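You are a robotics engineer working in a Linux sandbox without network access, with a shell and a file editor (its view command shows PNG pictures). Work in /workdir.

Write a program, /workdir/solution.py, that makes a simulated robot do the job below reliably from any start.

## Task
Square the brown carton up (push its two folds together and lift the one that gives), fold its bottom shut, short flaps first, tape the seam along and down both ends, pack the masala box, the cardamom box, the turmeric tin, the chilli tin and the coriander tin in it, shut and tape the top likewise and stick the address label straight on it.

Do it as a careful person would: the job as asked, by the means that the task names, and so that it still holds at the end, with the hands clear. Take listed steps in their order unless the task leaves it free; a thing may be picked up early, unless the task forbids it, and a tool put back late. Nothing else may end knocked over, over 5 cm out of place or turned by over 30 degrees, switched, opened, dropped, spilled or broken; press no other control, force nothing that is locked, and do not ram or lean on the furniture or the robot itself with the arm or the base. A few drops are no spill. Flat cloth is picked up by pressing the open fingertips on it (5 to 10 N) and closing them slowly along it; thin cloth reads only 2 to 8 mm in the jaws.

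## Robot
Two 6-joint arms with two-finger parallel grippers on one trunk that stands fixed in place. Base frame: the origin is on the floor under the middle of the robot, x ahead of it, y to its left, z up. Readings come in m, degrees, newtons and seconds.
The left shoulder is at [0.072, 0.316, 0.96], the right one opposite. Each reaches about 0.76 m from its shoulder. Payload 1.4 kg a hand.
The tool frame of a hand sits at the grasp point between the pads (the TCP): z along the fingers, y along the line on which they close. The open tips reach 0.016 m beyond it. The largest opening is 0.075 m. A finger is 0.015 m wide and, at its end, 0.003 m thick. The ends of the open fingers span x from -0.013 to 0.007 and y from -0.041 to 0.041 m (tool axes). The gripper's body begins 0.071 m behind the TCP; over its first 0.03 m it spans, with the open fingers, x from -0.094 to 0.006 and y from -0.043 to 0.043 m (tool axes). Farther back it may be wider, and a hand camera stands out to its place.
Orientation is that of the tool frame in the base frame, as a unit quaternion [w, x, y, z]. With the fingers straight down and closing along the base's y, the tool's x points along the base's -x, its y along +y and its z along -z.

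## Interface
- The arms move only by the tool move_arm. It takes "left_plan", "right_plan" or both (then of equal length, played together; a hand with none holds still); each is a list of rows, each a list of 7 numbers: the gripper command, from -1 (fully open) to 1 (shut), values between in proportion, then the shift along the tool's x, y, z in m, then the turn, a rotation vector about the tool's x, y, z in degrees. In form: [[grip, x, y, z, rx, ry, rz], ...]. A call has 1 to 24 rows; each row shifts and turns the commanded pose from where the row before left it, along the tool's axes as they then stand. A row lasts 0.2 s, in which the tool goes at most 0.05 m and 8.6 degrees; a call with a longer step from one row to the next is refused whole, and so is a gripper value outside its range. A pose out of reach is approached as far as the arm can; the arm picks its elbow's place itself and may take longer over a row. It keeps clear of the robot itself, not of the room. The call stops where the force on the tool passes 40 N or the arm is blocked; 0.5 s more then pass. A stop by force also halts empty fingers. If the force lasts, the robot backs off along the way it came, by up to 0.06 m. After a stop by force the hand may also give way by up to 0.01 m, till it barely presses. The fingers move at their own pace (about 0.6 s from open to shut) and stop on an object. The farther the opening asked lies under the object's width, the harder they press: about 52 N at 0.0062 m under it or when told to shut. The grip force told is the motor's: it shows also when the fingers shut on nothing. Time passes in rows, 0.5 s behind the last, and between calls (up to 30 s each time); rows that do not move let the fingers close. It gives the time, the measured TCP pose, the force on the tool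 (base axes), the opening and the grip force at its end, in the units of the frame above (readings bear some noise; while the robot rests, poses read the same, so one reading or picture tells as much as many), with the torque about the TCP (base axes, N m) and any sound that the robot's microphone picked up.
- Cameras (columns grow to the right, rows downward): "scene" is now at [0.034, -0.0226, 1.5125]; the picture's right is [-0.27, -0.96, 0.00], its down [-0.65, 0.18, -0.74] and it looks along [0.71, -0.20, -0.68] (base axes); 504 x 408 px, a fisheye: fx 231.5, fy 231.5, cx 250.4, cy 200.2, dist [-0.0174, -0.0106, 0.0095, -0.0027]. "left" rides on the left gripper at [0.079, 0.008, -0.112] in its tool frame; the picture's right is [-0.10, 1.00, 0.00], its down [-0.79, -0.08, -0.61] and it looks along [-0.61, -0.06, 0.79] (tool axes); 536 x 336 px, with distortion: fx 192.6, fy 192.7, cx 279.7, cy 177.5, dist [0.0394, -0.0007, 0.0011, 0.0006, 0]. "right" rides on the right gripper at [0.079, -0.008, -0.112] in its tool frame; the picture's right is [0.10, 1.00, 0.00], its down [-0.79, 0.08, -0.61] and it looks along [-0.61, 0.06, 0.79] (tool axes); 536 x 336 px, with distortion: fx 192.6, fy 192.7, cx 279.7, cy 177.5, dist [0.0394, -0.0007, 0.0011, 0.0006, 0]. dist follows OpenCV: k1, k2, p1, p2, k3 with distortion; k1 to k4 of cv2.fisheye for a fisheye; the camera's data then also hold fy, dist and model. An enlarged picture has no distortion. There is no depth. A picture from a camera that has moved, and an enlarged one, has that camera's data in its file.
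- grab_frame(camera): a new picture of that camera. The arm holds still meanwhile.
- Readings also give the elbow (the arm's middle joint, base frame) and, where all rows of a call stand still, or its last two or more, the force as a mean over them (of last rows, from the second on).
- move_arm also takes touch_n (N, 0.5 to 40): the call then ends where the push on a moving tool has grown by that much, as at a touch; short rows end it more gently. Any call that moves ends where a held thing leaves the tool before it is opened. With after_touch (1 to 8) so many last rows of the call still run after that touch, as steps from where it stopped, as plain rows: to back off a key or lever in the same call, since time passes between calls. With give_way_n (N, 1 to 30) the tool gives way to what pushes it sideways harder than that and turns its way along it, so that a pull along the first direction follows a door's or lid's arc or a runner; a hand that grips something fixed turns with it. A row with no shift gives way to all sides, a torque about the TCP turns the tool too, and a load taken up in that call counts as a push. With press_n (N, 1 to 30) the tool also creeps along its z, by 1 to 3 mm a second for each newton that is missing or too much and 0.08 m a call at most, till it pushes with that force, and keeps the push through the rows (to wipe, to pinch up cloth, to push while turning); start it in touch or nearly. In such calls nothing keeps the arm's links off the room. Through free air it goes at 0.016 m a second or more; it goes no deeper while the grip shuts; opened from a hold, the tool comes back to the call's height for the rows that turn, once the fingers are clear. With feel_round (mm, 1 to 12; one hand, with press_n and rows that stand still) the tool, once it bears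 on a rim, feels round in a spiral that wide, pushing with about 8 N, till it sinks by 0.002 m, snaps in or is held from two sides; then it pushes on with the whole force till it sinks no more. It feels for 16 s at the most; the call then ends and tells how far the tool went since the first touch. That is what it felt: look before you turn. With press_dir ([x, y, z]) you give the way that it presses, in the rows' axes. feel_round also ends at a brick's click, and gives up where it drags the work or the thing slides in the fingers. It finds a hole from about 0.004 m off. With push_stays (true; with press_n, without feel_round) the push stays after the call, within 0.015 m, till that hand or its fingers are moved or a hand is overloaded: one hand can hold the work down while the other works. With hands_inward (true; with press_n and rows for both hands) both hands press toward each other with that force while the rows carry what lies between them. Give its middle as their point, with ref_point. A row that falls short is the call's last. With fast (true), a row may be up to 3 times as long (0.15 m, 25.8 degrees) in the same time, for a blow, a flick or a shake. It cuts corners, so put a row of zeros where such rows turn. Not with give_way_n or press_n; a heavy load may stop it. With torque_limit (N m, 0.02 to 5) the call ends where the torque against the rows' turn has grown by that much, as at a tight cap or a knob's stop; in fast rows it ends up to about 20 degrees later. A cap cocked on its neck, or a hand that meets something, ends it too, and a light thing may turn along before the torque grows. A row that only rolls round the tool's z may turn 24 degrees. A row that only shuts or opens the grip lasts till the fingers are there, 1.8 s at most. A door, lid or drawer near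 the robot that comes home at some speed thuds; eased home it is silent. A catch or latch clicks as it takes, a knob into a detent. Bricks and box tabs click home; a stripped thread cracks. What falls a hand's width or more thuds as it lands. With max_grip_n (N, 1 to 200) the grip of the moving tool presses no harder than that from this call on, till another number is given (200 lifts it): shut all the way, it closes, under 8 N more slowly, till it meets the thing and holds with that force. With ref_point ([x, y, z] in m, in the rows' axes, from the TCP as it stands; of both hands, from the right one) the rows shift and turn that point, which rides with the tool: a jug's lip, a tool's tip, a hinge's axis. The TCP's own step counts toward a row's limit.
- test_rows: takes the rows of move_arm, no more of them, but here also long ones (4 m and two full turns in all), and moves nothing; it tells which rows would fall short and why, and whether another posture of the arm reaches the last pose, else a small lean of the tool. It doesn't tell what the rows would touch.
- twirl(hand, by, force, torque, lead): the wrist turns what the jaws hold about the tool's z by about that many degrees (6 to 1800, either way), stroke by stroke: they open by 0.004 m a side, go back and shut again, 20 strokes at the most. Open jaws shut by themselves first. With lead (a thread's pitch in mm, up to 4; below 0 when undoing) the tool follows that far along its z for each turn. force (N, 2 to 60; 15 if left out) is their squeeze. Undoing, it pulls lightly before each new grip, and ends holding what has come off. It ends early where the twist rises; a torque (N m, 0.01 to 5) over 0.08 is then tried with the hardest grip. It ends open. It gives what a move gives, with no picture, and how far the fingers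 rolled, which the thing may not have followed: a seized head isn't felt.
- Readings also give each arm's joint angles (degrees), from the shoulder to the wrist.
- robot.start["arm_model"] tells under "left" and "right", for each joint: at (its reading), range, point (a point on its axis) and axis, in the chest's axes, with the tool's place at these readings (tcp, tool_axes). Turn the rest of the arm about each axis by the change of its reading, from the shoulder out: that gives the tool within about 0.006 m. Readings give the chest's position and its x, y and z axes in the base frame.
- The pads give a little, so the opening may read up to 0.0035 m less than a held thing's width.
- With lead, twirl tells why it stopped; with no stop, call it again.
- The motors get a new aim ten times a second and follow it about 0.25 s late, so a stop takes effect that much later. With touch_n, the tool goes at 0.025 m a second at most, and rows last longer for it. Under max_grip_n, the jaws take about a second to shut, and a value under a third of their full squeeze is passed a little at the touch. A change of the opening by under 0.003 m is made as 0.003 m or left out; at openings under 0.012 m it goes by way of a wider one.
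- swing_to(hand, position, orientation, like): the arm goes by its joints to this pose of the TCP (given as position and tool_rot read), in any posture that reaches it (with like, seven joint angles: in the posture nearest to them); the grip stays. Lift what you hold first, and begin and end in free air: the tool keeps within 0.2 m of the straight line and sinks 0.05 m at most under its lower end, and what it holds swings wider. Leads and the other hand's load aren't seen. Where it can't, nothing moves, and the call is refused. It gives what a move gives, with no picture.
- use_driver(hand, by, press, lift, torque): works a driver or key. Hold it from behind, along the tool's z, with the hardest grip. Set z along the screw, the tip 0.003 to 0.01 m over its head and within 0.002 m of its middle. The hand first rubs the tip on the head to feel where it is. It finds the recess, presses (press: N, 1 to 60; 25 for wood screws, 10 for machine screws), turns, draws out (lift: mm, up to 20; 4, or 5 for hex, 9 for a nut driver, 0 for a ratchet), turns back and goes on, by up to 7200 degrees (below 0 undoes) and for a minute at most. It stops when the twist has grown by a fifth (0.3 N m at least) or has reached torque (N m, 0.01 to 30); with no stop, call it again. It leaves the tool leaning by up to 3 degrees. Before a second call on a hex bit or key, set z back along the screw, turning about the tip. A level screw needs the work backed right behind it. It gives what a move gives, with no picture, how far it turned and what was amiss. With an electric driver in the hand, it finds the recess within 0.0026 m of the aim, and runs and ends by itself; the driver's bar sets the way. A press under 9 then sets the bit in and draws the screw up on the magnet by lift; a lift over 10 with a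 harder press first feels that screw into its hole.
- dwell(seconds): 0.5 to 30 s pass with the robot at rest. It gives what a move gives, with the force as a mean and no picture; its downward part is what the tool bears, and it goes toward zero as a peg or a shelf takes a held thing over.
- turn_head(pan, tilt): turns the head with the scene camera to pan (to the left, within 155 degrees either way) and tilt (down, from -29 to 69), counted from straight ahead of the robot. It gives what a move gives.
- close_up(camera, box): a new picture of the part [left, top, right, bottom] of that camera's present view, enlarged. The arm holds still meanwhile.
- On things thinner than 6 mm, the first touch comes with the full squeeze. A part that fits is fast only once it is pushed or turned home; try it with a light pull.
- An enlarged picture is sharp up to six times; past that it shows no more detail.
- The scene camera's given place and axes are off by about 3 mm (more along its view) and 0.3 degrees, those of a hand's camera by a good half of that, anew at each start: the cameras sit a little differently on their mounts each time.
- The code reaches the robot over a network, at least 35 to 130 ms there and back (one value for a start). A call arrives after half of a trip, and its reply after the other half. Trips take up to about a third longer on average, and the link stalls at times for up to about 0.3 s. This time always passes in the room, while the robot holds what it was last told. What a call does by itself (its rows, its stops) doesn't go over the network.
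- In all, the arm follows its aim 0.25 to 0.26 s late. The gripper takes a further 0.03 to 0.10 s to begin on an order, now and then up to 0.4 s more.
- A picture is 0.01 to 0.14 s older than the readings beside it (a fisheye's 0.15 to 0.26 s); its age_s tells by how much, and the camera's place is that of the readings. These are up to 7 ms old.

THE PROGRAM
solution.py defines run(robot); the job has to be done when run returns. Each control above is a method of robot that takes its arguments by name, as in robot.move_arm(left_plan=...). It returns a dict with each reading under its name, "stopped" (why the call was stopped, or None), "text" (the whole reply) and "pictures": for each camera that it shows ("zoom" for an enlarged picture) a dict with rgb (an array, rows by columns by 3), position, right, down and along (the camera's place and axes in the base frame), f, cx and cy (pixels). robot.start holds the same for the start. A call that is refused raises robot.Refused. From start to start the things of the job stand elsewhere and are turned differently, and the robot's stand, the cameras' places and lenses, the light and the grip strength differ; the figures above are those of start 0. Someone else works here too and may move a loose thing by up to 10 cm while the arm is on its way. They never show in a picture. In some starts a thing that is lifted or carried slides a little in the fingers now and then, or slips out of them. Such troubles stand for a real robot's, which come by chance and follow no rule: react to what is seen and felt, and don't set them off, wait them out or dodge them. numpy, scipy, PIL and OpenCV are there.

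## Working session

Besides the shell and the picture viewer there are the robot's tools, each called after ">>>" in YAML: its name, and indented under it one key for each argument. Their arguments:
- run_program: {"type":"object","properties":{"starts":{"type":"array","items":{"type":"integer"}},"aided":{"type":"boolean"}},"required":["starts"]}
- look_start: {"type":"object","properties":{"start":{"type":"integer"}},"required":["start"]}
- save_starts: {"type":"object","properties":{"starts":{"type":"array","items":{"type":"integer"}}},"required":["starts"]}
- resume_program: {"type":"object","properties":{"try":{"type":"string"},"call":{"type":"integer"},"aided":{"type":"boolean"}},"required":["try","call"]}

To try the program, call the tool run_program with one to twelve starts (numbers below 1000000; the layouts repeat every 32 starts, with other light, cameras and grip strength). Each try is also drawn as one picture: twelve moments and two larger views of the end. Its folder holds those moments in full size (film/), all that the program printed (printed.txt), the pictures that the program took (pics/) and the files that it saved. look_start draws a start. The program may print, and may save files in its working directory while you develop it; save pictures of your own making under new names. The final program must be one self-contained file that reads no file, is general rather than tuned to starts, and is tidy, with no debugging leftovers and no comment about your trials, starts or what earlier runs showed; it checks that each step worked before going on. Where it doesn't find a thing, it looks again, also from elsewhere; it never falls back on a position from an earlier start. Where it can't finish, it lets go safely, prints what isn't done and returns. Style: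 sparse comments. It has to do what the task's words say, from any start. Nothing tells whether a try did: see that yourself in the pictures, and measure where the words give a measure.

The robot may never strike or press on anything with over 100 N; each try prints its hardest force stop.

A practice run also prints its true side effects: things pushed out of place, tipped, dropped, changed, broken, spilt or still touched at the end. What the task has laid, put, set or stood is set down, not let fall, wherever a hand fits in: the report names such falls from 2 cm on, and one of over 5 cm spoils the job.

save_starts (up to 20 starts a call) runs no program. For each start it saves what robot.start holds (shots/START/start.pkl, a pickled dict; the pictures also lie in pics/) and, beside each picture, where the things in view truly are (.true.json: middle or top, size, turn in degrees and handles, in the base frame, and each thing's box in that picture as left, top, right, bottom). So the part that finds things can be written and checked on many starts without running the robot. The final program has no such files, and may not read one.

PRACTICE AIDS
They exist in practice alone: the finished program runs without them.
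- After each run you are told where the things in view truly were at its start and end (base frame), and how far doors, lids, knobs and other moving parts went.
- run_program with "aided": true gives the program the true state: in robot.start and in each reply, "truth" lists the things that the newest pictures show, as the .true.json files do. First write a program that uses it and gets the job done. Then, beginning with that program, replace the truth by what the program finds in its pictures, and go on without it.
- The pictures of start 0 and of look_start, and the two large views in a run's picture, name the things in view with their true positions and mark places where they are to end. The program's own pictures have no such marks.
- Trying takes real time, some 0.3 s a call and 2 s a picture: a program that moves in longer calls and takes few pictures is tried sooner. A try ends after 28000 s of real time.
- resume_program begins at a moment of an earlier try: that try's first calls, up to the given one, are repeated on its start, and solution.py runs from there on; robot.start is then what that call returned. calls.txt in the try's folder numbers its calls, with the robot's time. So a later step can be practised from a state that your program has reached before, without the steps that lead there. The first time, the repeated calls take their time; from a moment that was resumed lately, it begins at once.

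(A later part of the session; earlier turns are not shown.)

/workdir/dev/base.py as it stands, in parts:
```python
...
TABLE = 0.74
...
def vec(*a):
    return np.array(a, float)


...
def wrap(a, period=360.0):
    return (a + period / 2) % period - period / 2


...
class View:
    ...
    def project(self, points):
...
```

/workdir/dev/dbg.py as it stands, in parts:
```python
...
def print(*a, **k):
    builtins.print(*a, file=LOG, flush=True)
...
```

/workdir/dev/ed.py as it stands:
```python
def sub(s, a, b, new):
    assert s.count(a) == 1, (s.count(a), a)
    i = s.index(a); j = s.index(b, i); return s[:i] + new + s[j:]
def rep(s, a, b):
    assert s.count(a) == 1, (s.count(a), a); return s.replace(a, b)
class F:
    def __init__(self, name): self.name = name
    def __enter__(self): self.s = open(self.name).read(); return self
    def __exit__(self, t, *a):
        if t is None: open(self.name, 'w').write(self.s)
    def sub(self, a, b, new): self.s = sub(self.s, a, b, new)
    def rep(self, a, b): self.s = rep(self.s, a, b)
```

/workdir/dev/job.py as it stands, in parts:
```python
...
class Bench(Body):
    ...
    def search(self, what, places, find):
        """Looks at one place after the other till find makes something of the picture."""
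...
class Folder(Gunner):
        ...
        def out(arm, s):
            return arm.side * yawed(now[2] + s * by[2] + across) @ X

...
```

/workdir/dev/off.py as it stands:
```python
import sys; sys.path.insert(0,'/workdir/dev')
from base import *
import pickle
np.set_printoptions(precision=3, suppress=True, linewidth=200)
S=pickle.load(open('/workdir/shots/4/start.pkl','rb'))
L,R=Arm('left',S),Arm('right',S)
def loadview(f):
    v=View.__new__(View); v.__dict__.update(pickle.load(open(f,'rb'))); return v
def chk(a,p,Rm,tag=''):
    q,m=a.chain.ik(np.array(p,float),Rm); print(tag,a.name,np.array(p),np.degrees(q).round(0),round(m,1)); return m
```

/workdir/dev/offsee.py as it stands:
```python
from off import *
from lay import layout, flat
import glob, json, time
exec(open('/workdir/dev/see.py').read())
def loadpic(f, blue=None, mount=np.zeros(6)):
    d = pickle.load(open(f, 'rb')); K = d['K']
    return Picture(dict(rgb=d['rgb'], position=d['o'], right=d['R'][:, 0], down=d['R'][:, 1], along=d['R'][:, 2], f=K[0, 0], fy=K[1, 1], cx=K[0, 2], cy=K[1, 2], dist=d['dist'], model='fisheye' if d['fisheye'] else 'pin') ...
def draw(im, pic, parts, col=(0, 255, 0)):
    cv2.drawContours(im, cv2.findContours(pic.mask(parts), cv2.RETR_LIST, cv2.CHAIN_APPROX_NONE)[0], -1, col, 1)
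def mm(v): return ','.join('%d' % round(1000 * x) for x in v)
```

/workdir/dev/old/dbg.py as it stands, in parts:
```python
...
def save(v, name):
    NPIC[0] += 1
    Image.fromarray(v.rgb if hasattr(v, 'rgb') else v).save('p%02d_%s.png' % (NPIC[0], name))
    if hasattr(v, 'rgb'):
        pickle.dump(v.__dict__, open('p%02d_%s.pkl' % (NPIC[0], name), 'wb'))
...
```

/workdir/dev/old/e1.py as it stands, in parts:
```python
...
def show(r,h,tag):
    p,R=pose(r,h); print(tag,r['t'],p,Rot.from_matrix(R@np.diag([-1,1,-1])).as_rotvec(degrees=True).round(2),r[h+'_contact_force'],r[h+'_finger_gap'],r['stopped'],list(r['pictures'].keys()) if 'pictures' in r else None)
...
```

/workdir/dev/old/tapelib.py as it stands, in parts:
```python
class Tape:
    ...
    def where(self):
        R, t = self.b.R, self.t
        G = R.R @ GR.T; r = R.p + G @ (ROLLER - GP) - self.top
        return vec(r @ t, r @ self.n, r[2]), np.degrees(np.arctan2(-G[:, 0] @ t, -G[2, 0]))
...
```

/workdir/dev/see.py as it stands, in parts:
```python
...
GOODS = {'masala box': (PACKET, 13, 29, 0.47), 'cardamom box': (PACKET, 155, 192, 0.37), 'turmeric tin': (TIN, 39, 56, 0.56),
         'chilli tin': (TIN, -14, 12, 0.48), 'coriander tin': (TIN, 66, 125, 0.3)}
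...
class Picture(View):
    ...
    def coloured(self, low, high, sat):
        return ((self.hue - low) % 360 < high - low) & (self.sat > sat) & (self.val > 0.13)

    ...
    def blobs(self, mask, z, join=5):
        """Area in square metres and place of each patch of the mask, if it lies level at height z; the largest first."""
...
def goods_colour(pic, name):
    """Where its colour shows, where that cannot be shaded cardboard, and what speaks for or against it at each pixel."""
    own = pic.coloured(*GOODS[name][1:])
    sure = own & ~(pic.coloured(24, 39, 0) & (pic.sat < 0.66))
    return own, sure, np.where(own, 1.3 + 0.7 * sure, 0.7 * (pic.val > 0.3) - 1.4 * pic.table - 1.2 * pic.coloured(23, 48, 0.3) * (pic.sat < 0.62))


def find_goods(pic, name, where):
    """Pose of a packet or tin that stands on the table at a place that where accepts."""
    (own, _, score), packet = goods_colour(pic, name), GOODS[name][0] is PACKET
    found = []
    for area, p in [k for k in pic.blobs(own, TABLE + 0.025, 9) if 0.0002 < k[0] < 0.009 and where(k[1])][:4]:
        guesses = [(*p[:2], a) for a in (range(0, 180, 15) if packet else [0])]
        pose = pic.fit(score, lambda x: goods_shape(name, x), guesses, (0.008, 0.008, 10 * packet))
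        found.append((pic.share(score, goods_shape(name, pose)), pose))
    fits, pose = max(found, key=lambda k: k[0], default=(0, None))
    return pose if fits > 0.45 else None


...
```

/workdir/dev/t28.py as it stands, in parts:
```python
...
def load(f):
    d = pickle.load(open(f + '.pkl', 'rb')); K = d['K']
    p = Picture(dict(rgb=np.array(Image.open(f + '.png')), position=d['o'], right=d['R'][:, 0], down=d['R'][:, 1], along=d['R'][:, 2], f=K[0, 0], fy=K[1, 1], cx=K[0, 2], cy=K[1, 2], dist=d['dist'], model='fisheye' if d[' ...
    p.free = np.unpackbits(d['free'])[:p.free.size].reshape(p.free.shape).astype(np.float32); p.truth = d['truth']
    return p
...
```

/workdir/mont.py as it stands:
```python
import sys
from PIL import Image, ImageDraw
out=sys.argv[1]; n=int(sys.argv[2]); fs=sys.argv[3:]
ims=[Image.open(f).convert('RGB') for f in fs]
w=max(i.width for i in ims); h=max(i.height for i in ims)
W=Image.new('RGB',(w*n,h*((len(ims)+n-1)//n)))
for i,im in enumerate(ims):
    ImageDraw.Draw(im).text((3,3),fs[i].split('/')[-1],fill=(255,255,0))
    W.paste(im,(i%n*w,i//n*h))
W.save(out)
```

```bash
cd /workdir; python3 mont.py /tmp/m.png 2 runs/140_start136/p069_see_goods.png runs/140_start136/p070_see_goods.png runs/140_start136/p066_see_goods.png runs/140_start136/p073_peer.png; cat dev/t28.py | head -40; cat dev/offjob.py | head -40
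```

```text
from offjob import *
from PIL import Image
def load(f):
    d = pickle.load(open(f + '.pkl', 'rb')); K = d['K']
    p = Picture(dict(rgb=np.array(Image.open(f + '.png')), position=d['o'], right=d['R'][:, 0], down=d['R'][:, 1], along=d['R'][:, 2], f=K[0, 0], fy=K[1, 1], cx=K[0, 2], cy=K[1, 2], dist=d['dist'], model='fisheye' if d['fisheye'] else 'pin'), d['blue'])
    p.free = np.unpackbits(d['free'])[:p.free.size].reshape(p.free.shape).astype(np.float32); p.truth = d['truth']
    return p
if __name__ == '__main__':
  ims = []
  for f in sorted(glob.glob('/workdir/runs/068*/p*_see_box.png')):
    whole = load(f.rsplit('/', 1)[0] + '/p001_stages'); pic = load(f[:-4])
    x, low, high = find_table(whole)[3]
    m = whole.mask([CORNERS * (0.12, high - low, 0.3) + (x + 0.06, (low + high) / 2, TABLE + 0.15)]) & (whole.card() > 0.1)
    m[whole.on_plane(np.stack(np.meshgrid(np.arange(504), np.arange(408)), -1), TABLE)[..., 0] < x] = 0
    pic.ignore(whole, cv2.dilate(m, np.ones((3, 3), np.uint8)))
    t0 = time.time(); pose = find_box(pic, vec(*BENCH), UPSIDE_RIM, (0, 0, 0, 0)); print(f, pose, time.time() - t0)
    im = (pic.rgb * (0.5 + 0.5 * pic.free[..., None])).astype(np.uint8)
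    if pose is not None: draw(im, pic, box_shape(pose, UPSIDE_RIM))
    ims.append(im)
  Image.fromarray(np.hstack(ims)).save('/tmp/a.png')
from offsee import *
exec(open('/workdir/dev/job.py').read())
def job(f):
    m = pickle.load(open(f, 'rb'))
    class Rb: start = S
    b = (globals().get('Job') or Folder)(Rb); b.__dict__.update({k: v for k, v in m[2].items() if k != 'whole'})
    if 'box' in m[2]: b.box = Box(*m[2]['box'])
    b.L.q = b.L.chain.ik(vec(0, 0.54, 0.96), down(105))[0]; b.R.q = b.R.chain.ik(vec(0, -0.44, 0.96), down(-105))[0]
    return b
def rooms(b, a, p, Rm, gap):
    q, m = a.chain.ik(p, Rm); c, r = a.balls(q, gap)
    out = {n: min((float((d := outside(c[0], *k) - r).min().round(3)), int(d.argmin()) - len(r)) for k in ks) for n, ks in b.blocks.items()}
    return round(float(m)), {n: v for n, v in out.items() if v[0] < 0.025}
```

View /tmp/m.png

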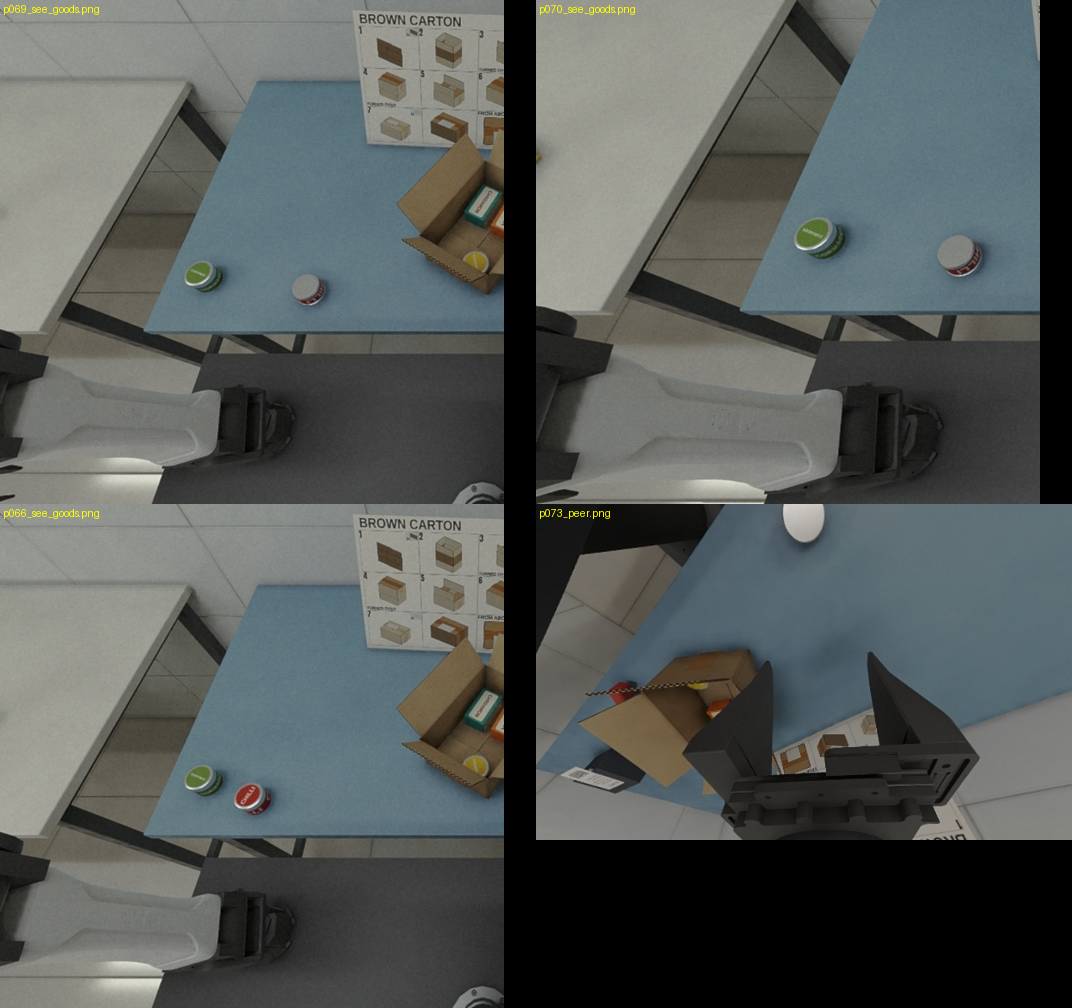

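```bash
cd /workdir/dev; cat offsee.py | head -30; cat > t94.py <<'EOF'
from t28 import *
ims=[]
for f,name,at in [('140_start141/p071_see_goods','masala box',(0.42,0.5)),('140_start136/p069_see_goods','chilli tin',(0.305,0.341)),('140_start136/p068_see_box','chilli tin',(0.43,0.0))]:
    pic=load('/workdir/runs/'+f)
    own,sure,score=goods_colour(pic,name)
    u=pic.project(vec(*at,0.77)).astype(int); h=60 if 'goods' in f else 120
    cut=lambda a: cv2.resize(a[max(u[1]-h,0):u[1]+h,max(u[0]-h,0):u[0]+h],(300,300),interpolation=cv2.INTER_NEAREST)
    g=lambda a: np.repeat(np.clip(a*255,0,255).astype(np.uint8)[...,None],3,2)
    ims.append(np.hstack([cut(pic.rgb),cut(g((score+2)/4)),cut(g(pic.sat*2)),cut(g(pic.val))]))
    print(pic.hue[u[1],u[0]],pic.sat[u[1],u[0]],pic.val[u[1],u[0]],[(round(a,5),p.round(3)) for a,p in pic.blobs(own,TABLE+0.025,9)][:3])
Image.fromarray(np.vstack(ims)).save('/tmp/a.png')
EOF
python3 t94.py
```

```text
from off import *
from lay import layout, flat
import glob, json, time
exec(open('/workdir/dev/see.py').read())
def loadpic(f, blue=None, mount=np.zeros(6)):
    d = pickle.load(open(f, 'rb')); K = d['K']
    return Picture(dict(rgb=d['rgb'], position=d['o'], right=d['R'][:, 0], down=d['R'][:, 1], along=d['R'][:, 2], f=K[0, 0], fy=K[1, 1], cx=K[0, 2], cy=K[1, 2], dist=d['dist'], model='fisheye' if d['fisheye'] else 'pin'), blue, mount)
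def draw(im, pic, parts, col=(0, 255, 0)):
    cv2.drawContours(im, cv2.findContours(pic.mask(parts), cv2.RETR_LIST, cv2.CHAIN_APPROX_NONE)[0], -1, col, 1)
def mm(v): return ','.join('%d' % round(1000 * x) for x in v)
26.342354 0.6277416 0.5488658 [(np.float64(0.00205), array([0.497, 0.083, 0.765])), (np.float64(0.00204), array([0.439, 0.498, 0.765])), (np.float64(0.00037), array([0.828, 0.018, 0.765]))]
9.708155 0.03389513 0.49438503 []
30.884466 0.41964978 0.3564171 [(np.float64(0.00401), array([ 0.423, -0.274,  0.765])), (np.float64(0.00303), array([ 0.309, -0.19 ,  0.765]))]
```

View /tmp/a.png

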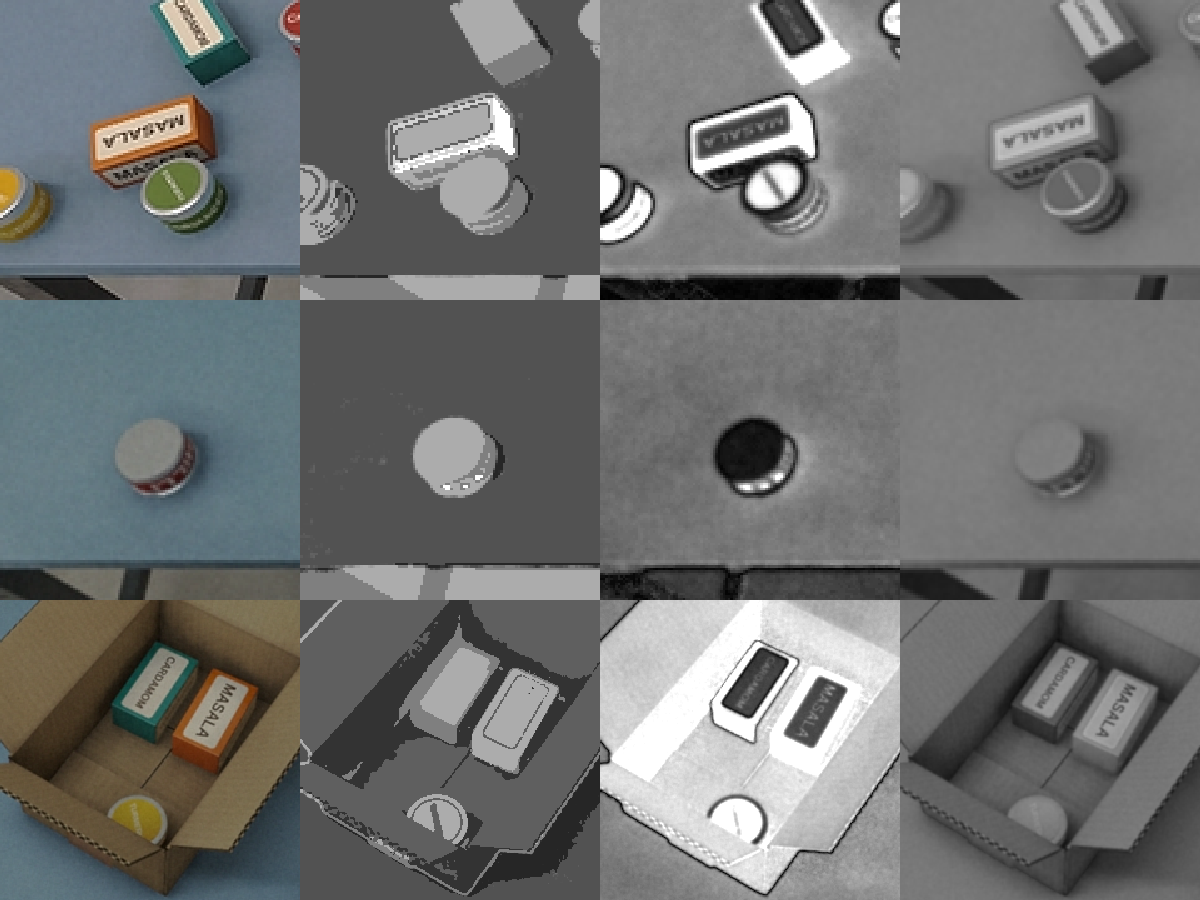

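```bash
cd /workdir/dev; nproc; cat dbg.py | head -60; ls /workdir/runs/1[234]*/p*_see_goods.png | wc -l
```

```text
2

# ---- development helpers ----
from PIL import Image
import pickle, time, glob, sys
np.set_printoptions(precision=4, suppress=True, linewidth=200)
NPIC = [0]
def shot(b, v, reply=None):
    NPIC[0] += 1
    f = sys._getframe(2); names = []
    while f and len(names) < 1:
        if f.f_code.co_name not in ('search', 'find', '<lambda>', 'look', 'glance'): names.append(f.f_code.co_name)
        f = f.f_back
    name = 'p%03d_%s' % (NPIC[0], names[0])
    Image.fromarray(v.rgb).save(name + '.png')
    if reply and reply.get('truth'): b.last['truth'] = reply['truth']
    d = {k: getattr(v, k) for k in ('o', 'R', 'K', 'fisheye', 'dist', 'blue')}
    d.update(truth=reply and reply.get('truth'), q=(b.L.q, b.R.q), gap=(b.L.gap, b.R.gap), free=np.packbits(v.free > 0))
    pickle.dump(d, open(name + '.pkl', 'wb'))
PEEK = (); ZEROS = None
def st(b, tag, *arms):
    if tag in PEEK: b.look((arms or (b.R,))[0].p - 0.05 * Z, 85)
    for a in arms or (b.L, b.R):
        print('  ', tag, a.name[0], 't%.0f' % b.last['t'], mm(a.p), 'e', mm(a.p - a.cp), 'F', mm(a.force / 1000), 'gap %.1f' % (1000 * a.gap))
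def tr(b, *keys):
    out = []
    for t in b.last.get('truth') or []:
        n = t['name'].replace('brown carton ', '')
        if 'now' in t and 'now' in keys and not (abs(t['now']) < 2.5 or 'wall' in n and abs(t['now'] - 90) < 3.5): out.append('%s=%.0f' % (''.join(w[0] for w in n.split()), t['now']))
        elif t['name'] in keys: out.append('%s %s/%.0f/%s' % (n, mm(t.get('centre', t.get('top'))), t.get('yaw'), t.get('tilt')))
    if out: print('   T:', ' '.join(sorted(out)))
def thing(b, name):
    for t in b.last.get('truth') or []:
        if t['name'] == name: return t
def err(b, name, pose):
    t = thing(b, name if name not in ('flat', 'tube', 'box') else 'brown carton'); more = ''
    if not t: return print('seen', name, np.round(pose, 3)) if 'gun' not in name else None
    c, yaw = np.array(t['centre']), t['yaw']
    if name in ('flat', 'tube'):
        yaw += 90; c = c - 0.075 * yawed(yaw) @ Y
        w = thing(b, 'brown carton left wall') or thing(b, 'brown carton right wall'); more = w and w['now']
    if name == 'address label': yaw += 90
    if name == 'box':
        d = min((s * 0.0765 * yawed(yaw - pose[3]) @ Y for s in (1, -1)), key=lambda d: np.linalg.norm((c + d)[:2] - pose[:2])); c = c + d; more = t['tilt']
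    e = (1000 * (pose[:2] - c[:2])).round()
    if name not in ('box', 'tube', 'flat'):
        if np.abs(e).max() < 5.5 and ('tin' in name or abs(wrap(pose[2] - yaw, 180)) < 6): return
    print('seen', name, mm(pose[:2]), mm(pose[2:] / 1000), 'err', mm(e / 1000), round(wrap(pose[2] - yaw, 180), 1), more)
def truebox(b):
    t = thing(b, 'brown carton')
    if not t: return b.box
    c = np.array(t['centre']); k = min((t['yaw'], t['yaw'] + 180), key=lambda a: abs(wrap(a - b.box.yaw)))
    n = yawed(k - 90) @ X
    c = min((c + s * 0.0765 * n for s in (1, -1)), key=lambda p: np.linalg.norm((p - b.box.c)[:2]))
    return Box(*c[:2], k, b.box.c[2])
def gunerr(b):
    g = thing(b, 'red tape gun')
    if not g: return ''
    c, h = np.array(g['centre']), np.array(g['handles'][0])
    ec, eh = c - b.on_gun(vec(0, 0, 0.029)), h - b.on_gun(vec(-0.0927, -0.0178, 0.029))
    e = ec + 1.5 * (ec - eh)
258
```

```bash
cd /workdir; python3 - <<'EOF'
import glob,re
n=0
for f in sorted(glob.glob('runs/*/printed.txt')):
    last=None; name=''; stage=''
    for l in open(f):
        if l.startswith('=='): stage=l.split()[1]; last=None
        if l.startswith('hover'): name=l.split()[1]
        m=re.search(r'grip l t(\d+)',l)
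        if m: last=int(m.group(1)); n+=1
        if re.search(r'put l t',l): last=None
        m=re.search(r't=([\d.]+)\] STOP.*left hand\): the held thing left',l)
        if m and last: print(f.split('/')[1], stage, name, round(float(m.group(1))-last,1)); last=None
print(n)
EOF
```

```text
064_start53 survey cardamom 2.0
10
```

```bash
cd /workdir/dev; sed -n 150,437p base.py
```

```text
        w, x, y, z = r[n + '_tool_rot']
        self.q = np.radians(np.array(r[n + '_joint angles'])[[0, 1, 3, 4, 5, 6]]) + self.zeros
        self.p, self.R = self.truly(r[n + '_position'], Rot.from_quat([x, y, z, w]).as_matrix())
        self.force = np.array(r.get(n + '_mean force', r[n + '_contact_force']))
        self.torque = np.array(r[n + '_wrist_torque'])
        self.gap = r[n + '_finger_gap']
        self.squeeze = r[n + '_gripper_force']

    @property
    def tip(self):
        return self.p + 0.016 * self.R[:, 2]

    def let_go(self):
        self.load, self.put_back = np.zeros((0, 4)), None

    def resync(self):
        self.cp, self.cR = self.sent = self.p, self.R
        self.untrim()

    def untrim(self):
        self.trim, self.twist = np.zeros(3), np.eye(3)

    def balls(self, Q, gap, loaded=True):
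        """Centres and radii of balls that cover arm, hand and load, for rows of joint angles."""
        p, R, P, A = self.chain.fk(np.atleast_2d(Q))
        hand = np.vstack([hand_spheres(gap), self.load[:None if loaded else 0]])
        joints = (p + R @ vec(-0.044, 0, -0.185), P[:, 3], P[:, 2], P[:, 1])
        links = [np.linspace(a, b, n, axis=1) for a, b, n in zip(joints, joints[1:], (3, 7, 7))]
        motor = joints[0] + 0.062 * self.side * A[:, 4]
        centres = np.concatenate([p[:, None] + hand[:, :3] @ R.transpose(0, 2, 1), motor[:, None], *links], axis=1)
        return centres, np.r_[hand[:, 3], np.full(18, 0.038)]

    def loaded(self, p, R, *pushes):
        """The command under which the soft arm rests at p, R while it exerts each (force, at point)."""
        q = self.chain.ik(p, R)[0][None]
        p0, _, P, A = (v[0] for v in self.chain.fk(q))
        tau = sum(np.cross(A, at - P) @ force for force, at in pushes)
        p1, R1, _, _ = self.chain.fk(q + tau / STIFFNESS)
        return p + p1[0] - p0, R1[0]

    def margin(self, p, R):
        return self.chain.ik(p, R)[1]

    def leant(self, p, R, margin=5):
        """R with the fingers leant outward as far as the arm needs to reach p."""
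        leans = Rot.from_rotvec(np.arange(0, 60, 1.5)[:, None] * unit(np.cross(p - self.chain.base, Z)), degrees=True).as_matrix() @ R
        return leans[np.argmax(self.margin(p, leans) > margin)]


def opening(gap):
    return float(np.clip(1 - 2 * gap / 0.075, -1, 1))


def subdivided(ways, step, turn):
    """Ways of equal length, filled in so that no row of any of them shifts or turns too far."""
    full = [[way[0]] for way in ways]
    for k in range(1, len(ways[0])):
        legs = [(way[k][0] - way[k - 1][0], turn_between(way[k - 1][1], way[k][1])) for way in ways]
        n = max(1, *(int(np.ceil(max(np.linalg.norm(d) / step, np.linalg.norm(r) / turn) - 1e-6)) for d, r in legs))
        for rows, way, (d, r) in zip(full, ways, legs):
            (p, R, _), grip = way[k - 1], way[k][2]
            rows += [(p + d * s, R @ Rot.from_rotvec(r * s, degrees=True).as_matrix(), grip) for s in np.arange(1, n + 1) / n]
    return full


def filled(corners, step):
    return np.vstack([np.linspace(a, b, 2 + int(np.abs(b - a).max() / step)) for a, b in zip(corners, corners[1:])])


class Upset(Exception):
    """A step went wrong in a way that another try may mend."""


class Body:
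    def __init__(self, robot):
        self.robot = robot
        self.L, self.R = Arm('left', robot.start), Arm('right', robot.start)
        self.last = robot.start
        self.heard = []
        self.blocks = {'table': [(vec(0.7, 0, TABLE - 0.1), np.eye(3), vec(1.0, 2.0, 0.2))],
                       'trunk': [(vec(-0.03, 0, 1.1), np.eye(3), vec(0.1, 0.12, 1.0)), (vec(0.04, 0, 0.875), np.eye(3), vec(0.244, 0.836, 0.04))]}
        self.dice = np.random.default_rng(0)

    def take(self, r):
        if 'left_position' in r:
            self.L.read(r)
            self.R.read(r)
            self.last = r
            self.heard += str(r.get('heard', '')).split(', ')
        return r

    def move(self, paths, step=0.035, turn=7.5, rest=0, strict=True, **options):
        """Plays waypoints (position, orientation, grip) of one or both arms in step. Tells why it stopped, if it did."""
        wanted, ways = {}, []
        for a, way in paths.items():
            wanted[a] = (a.cp, a.cR, a.grip)
            ways.append([(*a.sent, a.grip)])
            for k in range(max(len(w) for w in paths.values())):
                p, R, g = (old if new is None else new for old, new in zip(wanted[a], (*way[min(k, len(way) - 1)], None, None)))
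                wanted[a] = (p, a.leant(p, R, 0), g)
                ways[-1].append((p + a.trim, a.twist @ wanted[a][1], g))
        ways = {a: [way[0]] + [(p, a.leant(p, R, 0), g) for p, R, g in way[1:]] for a, way in zip(paths, subdivided(ways, step, turn))}
        rows = {a: [[float(v) for v in (g, *(R0.T @ (p - p0)), *turn_between(R0, R))] for (p0, R0, _), (p, R, g) in zip(way, way[1:])]
                + [[float(way[-1][2])] + [0.0] * 6] * rest for a, way in zip(paths, subdivided([a.ordered(ways[a]) for a in paths], 0.0495, 8.55))}
        total = len(next(iter(rows.values())))
        size = int(np.ceil(total / np.ceil(total / 24)))
        for i in range(0, total, size):
            r = self.take(self.robot.move_arm(**{a.name + '_plan': rows[a][i:i + size] for a in paths}, **options))
            why = r['stopped'] or next((k for k in r if 'out of reach' in k), None)
            if why:
                for a in paths:
                    a.resync()
                    a.grip = rows[a][i][0]
                lost = [a for a in (self.L, self.R) if 'left the tool' in why and a.name + ' hand' in why and len(a.load)]
                for a in lost:
                    a.let_go()
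                if strict or lost:
                    raise Upset(why)
                return why
        for a in paths:
            a.cp, a.cR, a.grip = np.array(wanted[a][0]), np.array(wanted[a][1]), wanted[a][2]
            a.sent = ways[a][-1][:2]
        return None

    def settle(self, *arms, pose=None, within=0.002):
        """Trims the commands till the soft arms read the wanted poses."""
        for _ in range(3):
            off = {a: pose or (a.cp, a.cR) for a in arms}
            off = {a: (p, R) for a, (p, R) in off.items()
                   if np.linalg.norm(p - a.p) > within or np.linalg.norm(turn_between(a.R, R)) > 1.2}
            if not off:
                return
            for a, (p, R) in off.items():
                a.trim = a.trim + p - a.p
                a.twist = a.twist @ R @ a.R.T
            self.move({a: [(None,)] for a in off}, rest=1)

    def feel(self, poses, way, start=0.008, most=0.014):
        """Moves the hands in small steps along way till each bears on something. Tells how far beyond its pose that is."""
        self.move({a: [(p - start * way, *more)] for a, (p, *more) in poses.items()}, step=0.014)
        going = list(poses)
        for depth in np.arange(0.005 - start, most + 0.003, 0.005):
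            before = {a: a.p for a in going}
            self.move({a: [(poses[a][0] + depth * way,)] for a in going}, rest=1)
            going = [a for a in going if (a.p - before[a]) @ way > 0.0022]
            if not going:
                break
        return {a: (a.p - poses[a][0]) @ way for a in poses}

    def other(self, arm):
        return self.R if arm is self.L else self.L

    def rooms(self, arm, Q, gap):
        """How far the arm stays from each thing and from the robot itself, for rows of joint angles."""
        (c, r), other = arm.balls(Q, gap), self.other(arm)
        return {'other arm': apart(c, r, *other.balls(other.q, other.gap)), 'upper arm': apart(c[:, :-17], r[:-17], c[:, -5:], r[-5:]),
                **{name: np.min([(outside(c, *k) - r)[:, :-2].min(1) for k in blocks], axis=0) for name, blocks in self.blocks.items()}}

    def room(self, arm, Q, gap, ignore=()):
        return np.min([room for name, room in self.rooms(arm, Q, gap).items() if name not in ignore], axis=0)

    def route(self, arm, goal, gap):
        """Joint corners of a short way to the goal. It gives loose things a wide berth and comes at them head on."""
        ends = np.array([arm.q, goal])
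        tight, (tips, hands, _, _) = self.rooms(arm, ends, gap), arm.chain.fk(ends)
        berths = [(name, *((0.026, 0.2) if name in FIXTURES else (0.042, 0.5))) for name in tight]

        def rated(way):
            Q = filled(way, 0.07)
            near, rooms = np.linalg.norm(arm.chain.fk(Q)[0][:, None] - tips, axis=2), self.rooms(arm, Q, gap)
            lack = sum(max((np.minimum(wide, (tight[name] - 0.004 + slope * near).min(1)) - rooms[name]).max(), 0) for name, wide, slope in berths)
            return 400 * lack + np.linalg.norm(np.diff(way, axis=0) * SWEEP, axis=1).sum(), lack, way

        def best_of(vias, *others):
            return min((*others, *(rated(np.array([ends[0], *np.clip(v, low, high), ends[1]])) for v in vias)), key=lambda r: r[0])

        if not rated(ends)[1]:
            return ends
        low, high = (arm.chain.limits + vec(0.12, -0.12)).T
        best = best_of(ends - np.radians([0, a, e, 0, 0, 0]) for a in (0, 10, 25) for e in (0, 15, 30))
        for k in (1, 0):
            offs = tips[k] + np.array([d * unit(way) for d in (0.05, 0.1) for way in (Z, -hands[k][:, 2], 1.01 * Z - hands[k][:, 2])])
            q, margin = arm.chain.ik(offs, np.array([arm.leant(p, hands[k]) for p in offs]))
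            best = best_of(((best[2][1], v) if k else (v, best[2][2]) for v in (ends[k], *q[margin > 0])), best)
        for k in range(260):
            if k >= 20 and best[1] < 0.00003 * k:
                break
            moved = self.dice.choice([[1, 0], [0, 1], [1, 1]])[:, None] * self.dice.normal(0, self.dice.choice([0.05, 0.15, 0.4]), 6)
            best = best_of([best[2][1:3] + moved], best)
        self.lack = best[1], k  #D
        return best[2]

    def paced(self, arm, way, gap, step):
        """Poses along the way, a row apart, and closer together where room is scarce."""
        Q = filled(way, 0.025)
        p, R, _, _ = arm.chain.fk(Q)
        pace = np.clip(0.6 * self.room(arm, Q[1:], gap, ignore=('upper arm',)), min(step, 0.018), step)
        turns = Rot.from_matrix(R[:-1].transpose(0, 2, 1) @ R[1:]).magnitude()
        rows = np.r_[0, np.cumsum(np.maximum(np.linalg.norm(np.diff(p, axis=0), axis=1), 0.33 * turns) / pace)]
        picked = np.linspace(0, rows[-1], 2 + int(rows[-1]))[1:]
        return list(zip(*arm.chain.fk(np.array([np.interp(picked, rows, q) for q in Q.T]).T)[:2]))

    def travel(self, goals, step=0.045, **options):
        """Takes arms through free air to poses (position, orientation and grip, if that changes)."""
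        for a, (p, R, *grip) in goals.items():
            R = a.leant(p, R, 0)
            gap = max(a.gap, 0.0375 * (1 - grip[0])) if grip else a.gap
            goal = a.chain.ik(p, R)[0]
            if self.rooms(a, goal, gap)['trunk'][0] < -0.008:
                raise Upset(f'the {a.name} hand has no room beside the robot')
            for last in (False, True):
                poses = self.paced(a, self.route(a, goal, gap), gap, min(step, 0.033) if len(a.load) else step)
                a.untrim()
                why = self.move({a: [(*w, *grip) for w in (*poses[:-1], (p, R))]}, 0.048, 8.45, strict=last, **options)
                if not why:
                    break
                if 'out of reach' not in why:
                    raise Upset(why)

    def go(self, arm, p=None, R=None, grip=None, **options):
        return self.move({arm: [(p, R, grip)]}, **options)

    def play(self, *way, **options):
        return self.move({a: [poses[a] for poses in way] for a in way[0]}, **options)


class View:
    def __init__(self, pic):
        self.rgb = np.asarray(pic['rgb'])
        self.o = np.array(pic['position'], float)
        self.R = Rot.from_matrix(np.column_stack([pic[k] for k in AXES])).as_matrix()
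        self.K = np.array([[pic['f'], 0, pic['cx']], [0, pic.get('fy', pic['f']), pic['cy']], [0, 0, 1.0]])
        self.fisheye = pic.get('model') == 'fisheye'
        self.dist = np.array(pic.get('dist', np.zeros(5)), float)

    def project(self, points):
        c = (np.asarray(points, float) - self.o) @ self.R
        flat = c.reshape(-1, 3)
        k = self.dist
        if self.fisheye:
            r = np.hypot(flat[:, 0], flat[:, 1]) + 1e-12
            t = np.arctan2(r, flat[:, 2])
            s = t * (1 + k[0] * t ** 2 + k[1] * t ** 4 + k[2] * t ** 6 + k[3] * t ** 8) / r
            u, v = flat[:, 0] * s, flat[:, 1] * s
        else:
            x, y = (flat[:, :2] / np.maximum(flat[:, 2:], 1e-3)).T
            r2 = np.minimum(x * x + y * y, 9.0)
            s = 1 + k[0] * r2 + k[1] * r2 ** 2
            u = x * s + 2 * k[2] * x * y + k[3] * (r2 + 2 * x * x)
            v = y * s + k[2] * (r2 + 2 * y * y) + 2 * k[3] * x * y
        uv = np.stack([u * self.K[0, 0] + self.K[0, 2], v * self.K[1, 1] + self.K[1, 2]], -1)
        return uv.reshape(c.shape[:-1] + (2,))

    def rays(self, uv):
        uv = np.asarray(uv, float)
        undo = cv2.fisheye.undistortPoints if self.fisheye else cv2.undistortPoints
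        n = undo(uv.reshape(-1, 1, 2), self.K, self.dist).reshape(-1, 2)
        return (np.c_[n, np.ones(len(n))] @ self.R.T).reshape(uv.shape[:-1] + (3,))

    def on_plane(self, uv, z):
        d = self.rays(uv)
        return self.o + d * (z - self.o[2]) / d[..., 2:]


@lru_cache(64)
def hand_spheres(gap):
    """Rows of x, y, z, radius in the tool frame."""
    s = []
    for z, thick in ((0.013, 0.003), (0.004, 0.006), (-0.008, 0.009), (-0.022, 0.013), (-0.038, 0.019), (-0.055, 0.026)):
        r, back = thick / 2, -0.005 - 1.26 * (0.015 - z)
        for x in np.linspace(0.006 - r, back + r, 2 + int(-back / 0.015)):
            s += [(x, side * (gap / 2 + r), z, r) for side in (-1, 1)]
    s += [(x, y, -0.083, 0.012) for x in np.linspace(-0.085, -0.006, 6) for y in np.linspace(-0.035, 0.035, 5)]
    s += [(-0.044, 0, z, 0.032) for z in (-0.115, -0.14, -0.165)]
    s += [(0.08, 0, -0.125, 0.019), (0.055, 0, -0.13, 0.013), (0.03, 0, -0.13, 0.013), (0.005, 0, -0.13, 0.013)]
    return np.array(s)


def apart(centres, radii, others, sizes):
    """The least gap between two sets of balls, for each row."""
    d = (centres ** 2).sum(2)[:, :, None] + (others ** 2).sum(2)[:, None] - 2 * centres @ others.transpose(0, 2, 1)
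    return (np.sqrt(np.maximum(d, 0)) - radii[:, None] - sizes).min((1, 2))


def outside(points, middle, axes, size):
    """Signed distance of points from a block."""
    d = np.abs((points - middle) @ axes) - np.asarray(size) / 2
    return np.linalg.norm(np.maximum(d, 0), axis=-1) + np.minimum(d.max(-1), 0)
```

```bash
cd /workdir; cat lg1; grep -n "held thing" runs/140_start136/printed.txt | head -3; grep -n " grip l" runs/140_start136/printed.txt | head -3; wc runs/140_start136/printed.txt; ls runs/140_start136 | grep -v "^p0"
```

```text
#!/bin/bash
# usage: lg1 RUN START [from pattern] [lines]
sed -n "/${3:-.}/,\$p" /workdir/runs/$1_start$2/log.txt | sed 's/array//g; s/np.float64//g; s/brown carton /bc /g; s/=-0/=0/g; s/  */ /g; s/(the readings.*//' | cut -c1-170 | head -${4:-60}
 1 11 47 runs/140_start136/printed.txt
calls.txt
film
film.png
log.txt
mark_028_survey.pkl
mark_134_square.pkl
mark_149_park_gun.pkl
mark_166_stand_tube.pkl
mark_202_crease_flaps.pkl
mark_243_shut_short.pkl
mark_281_shut_bottom.pkl
mark_361_tape_seam.pkl
mark_402_turn_over.pkl
mark_429_spread_flaps.pkl
pics
printed.txt
solution.py
```

```bash
cd /workdir; python3 - <<'EOF'
import glob,re
n=0
for f in sorted(glob.glob('runs/*/log.txt')):
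    last=None; name=''; stage=''
    for l in open(f):
        if l.startswith('=='): stage=l.split()[1]; last=None
        if l.startswith('hover'): name=l.split()[1]
        m=re.search(r'grip l t(\d+)',l)
        if m: last=int(m.group(1)); n+=1
        if re.search(r'put l t',l): last=None
        m=re.search(r't=([\d.]+)\] STOP.*left hand\): the held thing left',l)
        if m and last: print(f.split('/')[1], stage, name, round(float(m.group(1))-last,1),end=' | '); last=None
print(n)
EOF
```

```text
068_start53 survey turmeric 2.5 | 080_start56  coriander 2.7 | 088_start66 survey coriander 2.5 | 088_start66 survey coriander 4.8 | 094_start67 spread_flaps masala 2.5 | 096_start96 spread_flaps chilli 2.8 | 098_start100 spread_flaps coriander 2.4 | 107_start105 survey chilli 2.6 | 107_start106 survey cardamom 1.4 | 107_start106 spread_flaps coriander 3.1 | 133_start112 spread_flaps chilli 3.0 | 133_start112 spread_flaps chilli 5.5 | 133_start117 survey turmeric 3.1 | 133_start117 spread_flaps cardamom 4.3 | 137_start121 spread_flaps turmeric 4.9 | 137_start131 survey turmeric 3.0 | 140_start136 survey turmeric 3.1 | 140_start136 spread_flaps chilli 5.5 | 140_start158 survey chilli 2.3 | 140_start162 spread_flaps coriander 3.9 | 140_start220 survey chilli 3.6 | 473
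```

```bash
cd /workdir/dev; cp see.py old/see_c19.py; cp job.py old/job_c19.py; python3 - <<'EOF'
from ed import *
with F('see.py') as f:
    f.rep('''    return own, sure, np.where(own, 1.3 + 0.7 * sure, 0.7 * (pic.val > 0.3) - 1.4 * pic.table - 1.2 * pic.coloured(23, 48, 0.3) * (pic.sat < 0.62))
''','''    foreign = np.any([pic.coloured(23, 48, 0.3) & (pic.sat < 0.62), *(pic.coloured(*kind[1:]) for kind in GOODS.values())], axis=0)
    return own, sure, np.where(own, 1.3 + 0.7 * sure, 0.7 * (pic.val > 0.3) - 1.4 * pic.table - 1.2 * foreign)


def bare_metal(pic):
    """Where the bottom of an overturned tin may show."""
    disc = cv2.getStructuringElement(cv2.MORPH_ELLIPSE, (int(0.018 * pic.K[0, 0] / (pic.o[2] - TABLE)) | 1,) * 2)
    return cv2.morphologyEx(((pic.sat < 0.09) & (pic.val > 0.2) & (pic.free > 0)).astype(np.uint8), cv2.MORPH_OPEN, disc) > 0
''')
    f.rep('''def find_goods(pic, name, where):''','''def find_goods(pic, name, where, overturned=False):''')
    f.rep('''[k for k in pic.blobs(own, TABLE + 0.025, 9) if''','''[k for k in pic.blobs(bare_metal(pic) if overturned else own, TABLE + 0.025, 9) if''')
EOF
cat > t95.py <<'EOF'
import sys
from t28 import *
from multiprocessing import Pool
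new=goods_colour
def old(pic,name):
    own = pic.coloured(*GOODS[name][1:])
    sure = own & ~(pic.coloured(24, 39, 0) & (pic.sat < 0.66))
    return own, sure, np.where(own, 1.3 + 0.7 * sure, 0.7 * (pic.val > 0.3) - 1.4 * pic.table - 1.2 * pic.coloured(23, 48, 0.3) * (pic.sat < 0.62))
def one(f):
    pic=load(f[:-4]); out=[]
    for t in pic.truth or []:
        n=t['name']
        if n in GOODS and t['centre'][2]<0.763:
            c=np.array(t['centre']); u=pic.project(c)
            if u.min()<25 or u.max()>480: continue
            r=[]
            for g in (old,new):
                find_goods.__globals__['goods_colour']=g
                p=find_goods(pic,n,lambda p:np.linalg.norm((p-c)[:2])<0.07)
                r+= [99,99] if p is None else [1000*np.linalg.norm(p[:2]-c[:2]), 0 if 'tin' in n else abs(wrap(p[2]-t['yaw'],180))]
            out.append((f[14:-4],n,np.round(r,1)))
    return out
fs=sorted(glob.glob('/workdir/runs/1[34]*/p*_see_goods.png'))
res=[r for o in Pool(2).map(one,fs) for r in o]
E=np.array([r[2] for r in res]); print(len(E),np.percentile(E,[50,90,97],axis=0))
for r in res:
    if r[2][[0,2]].max()>8 or r[2][[1,3]].max()>8: print(*r)
EOF
time python3 t95.py | cut -c1-110 | tail -60
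```

```text
866 [[3.5   0.    3.5   0.   ]
 [5.6   1.8   5.5   1.6  ]
 [7.305 3.8   6.905 3.505]]
133_start112/p078_see_goods chilli tin [99 99 99 99]
133_start112/p080_see_goods chilli tin [99 99 99 99]
133_start112/p081_see_goods chilli tin [99 99 99 99]
133_start116/p002_see_goods turmeric tin [43.6  0.  43.6  0. ]
133_start116/p017_see_goods turmeric tin [43.8  0.  43.8  0. ]
133_start118/p002_see_goods turmeric tin [9.4 0.  9.4 0. ]
137_start125/p048_see_goods coriander tin [10.2  0.  10.2  0. ]
137_start125/p051_see_goods coriander tin [10.4  0.  10.4  0. ]
137_start125/p055_see_goods coriander tin [10.1  0.  10.1  0. ]
137_start125/p059_see_goods coriander tin [10.4  0.  10.4  0. ]
137_start125/p063_see_goods coriander tin [10.5  0.  10.5  0. ]
137_start125/p067_see_goods coriander tin [10.2  0.  10.2  0. ]
140_start136/p069_see_goods chilli tin [99 99 99 99]
140_start136/p070_see_goods chilli tin [99 99 99 99]
140_start141/p059_see_goods masala box [ 8.3 42.2  3.9  0.7]
140_start141/p062_see_goods masala box [10.7 41.2  3.8  0.6]
140_start141/p065_see_goods masala box [11.8 39.4  3.9  0.4]
140_start141/p068_see_goods masala box [ 9.7 41.8  3.9  0.6]
140_start141/p071_see_goods masala box [10.5 42.8  4.2  1.3]
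real	0m29.133s
user	0m56.077s
sys	0m0.449s
```

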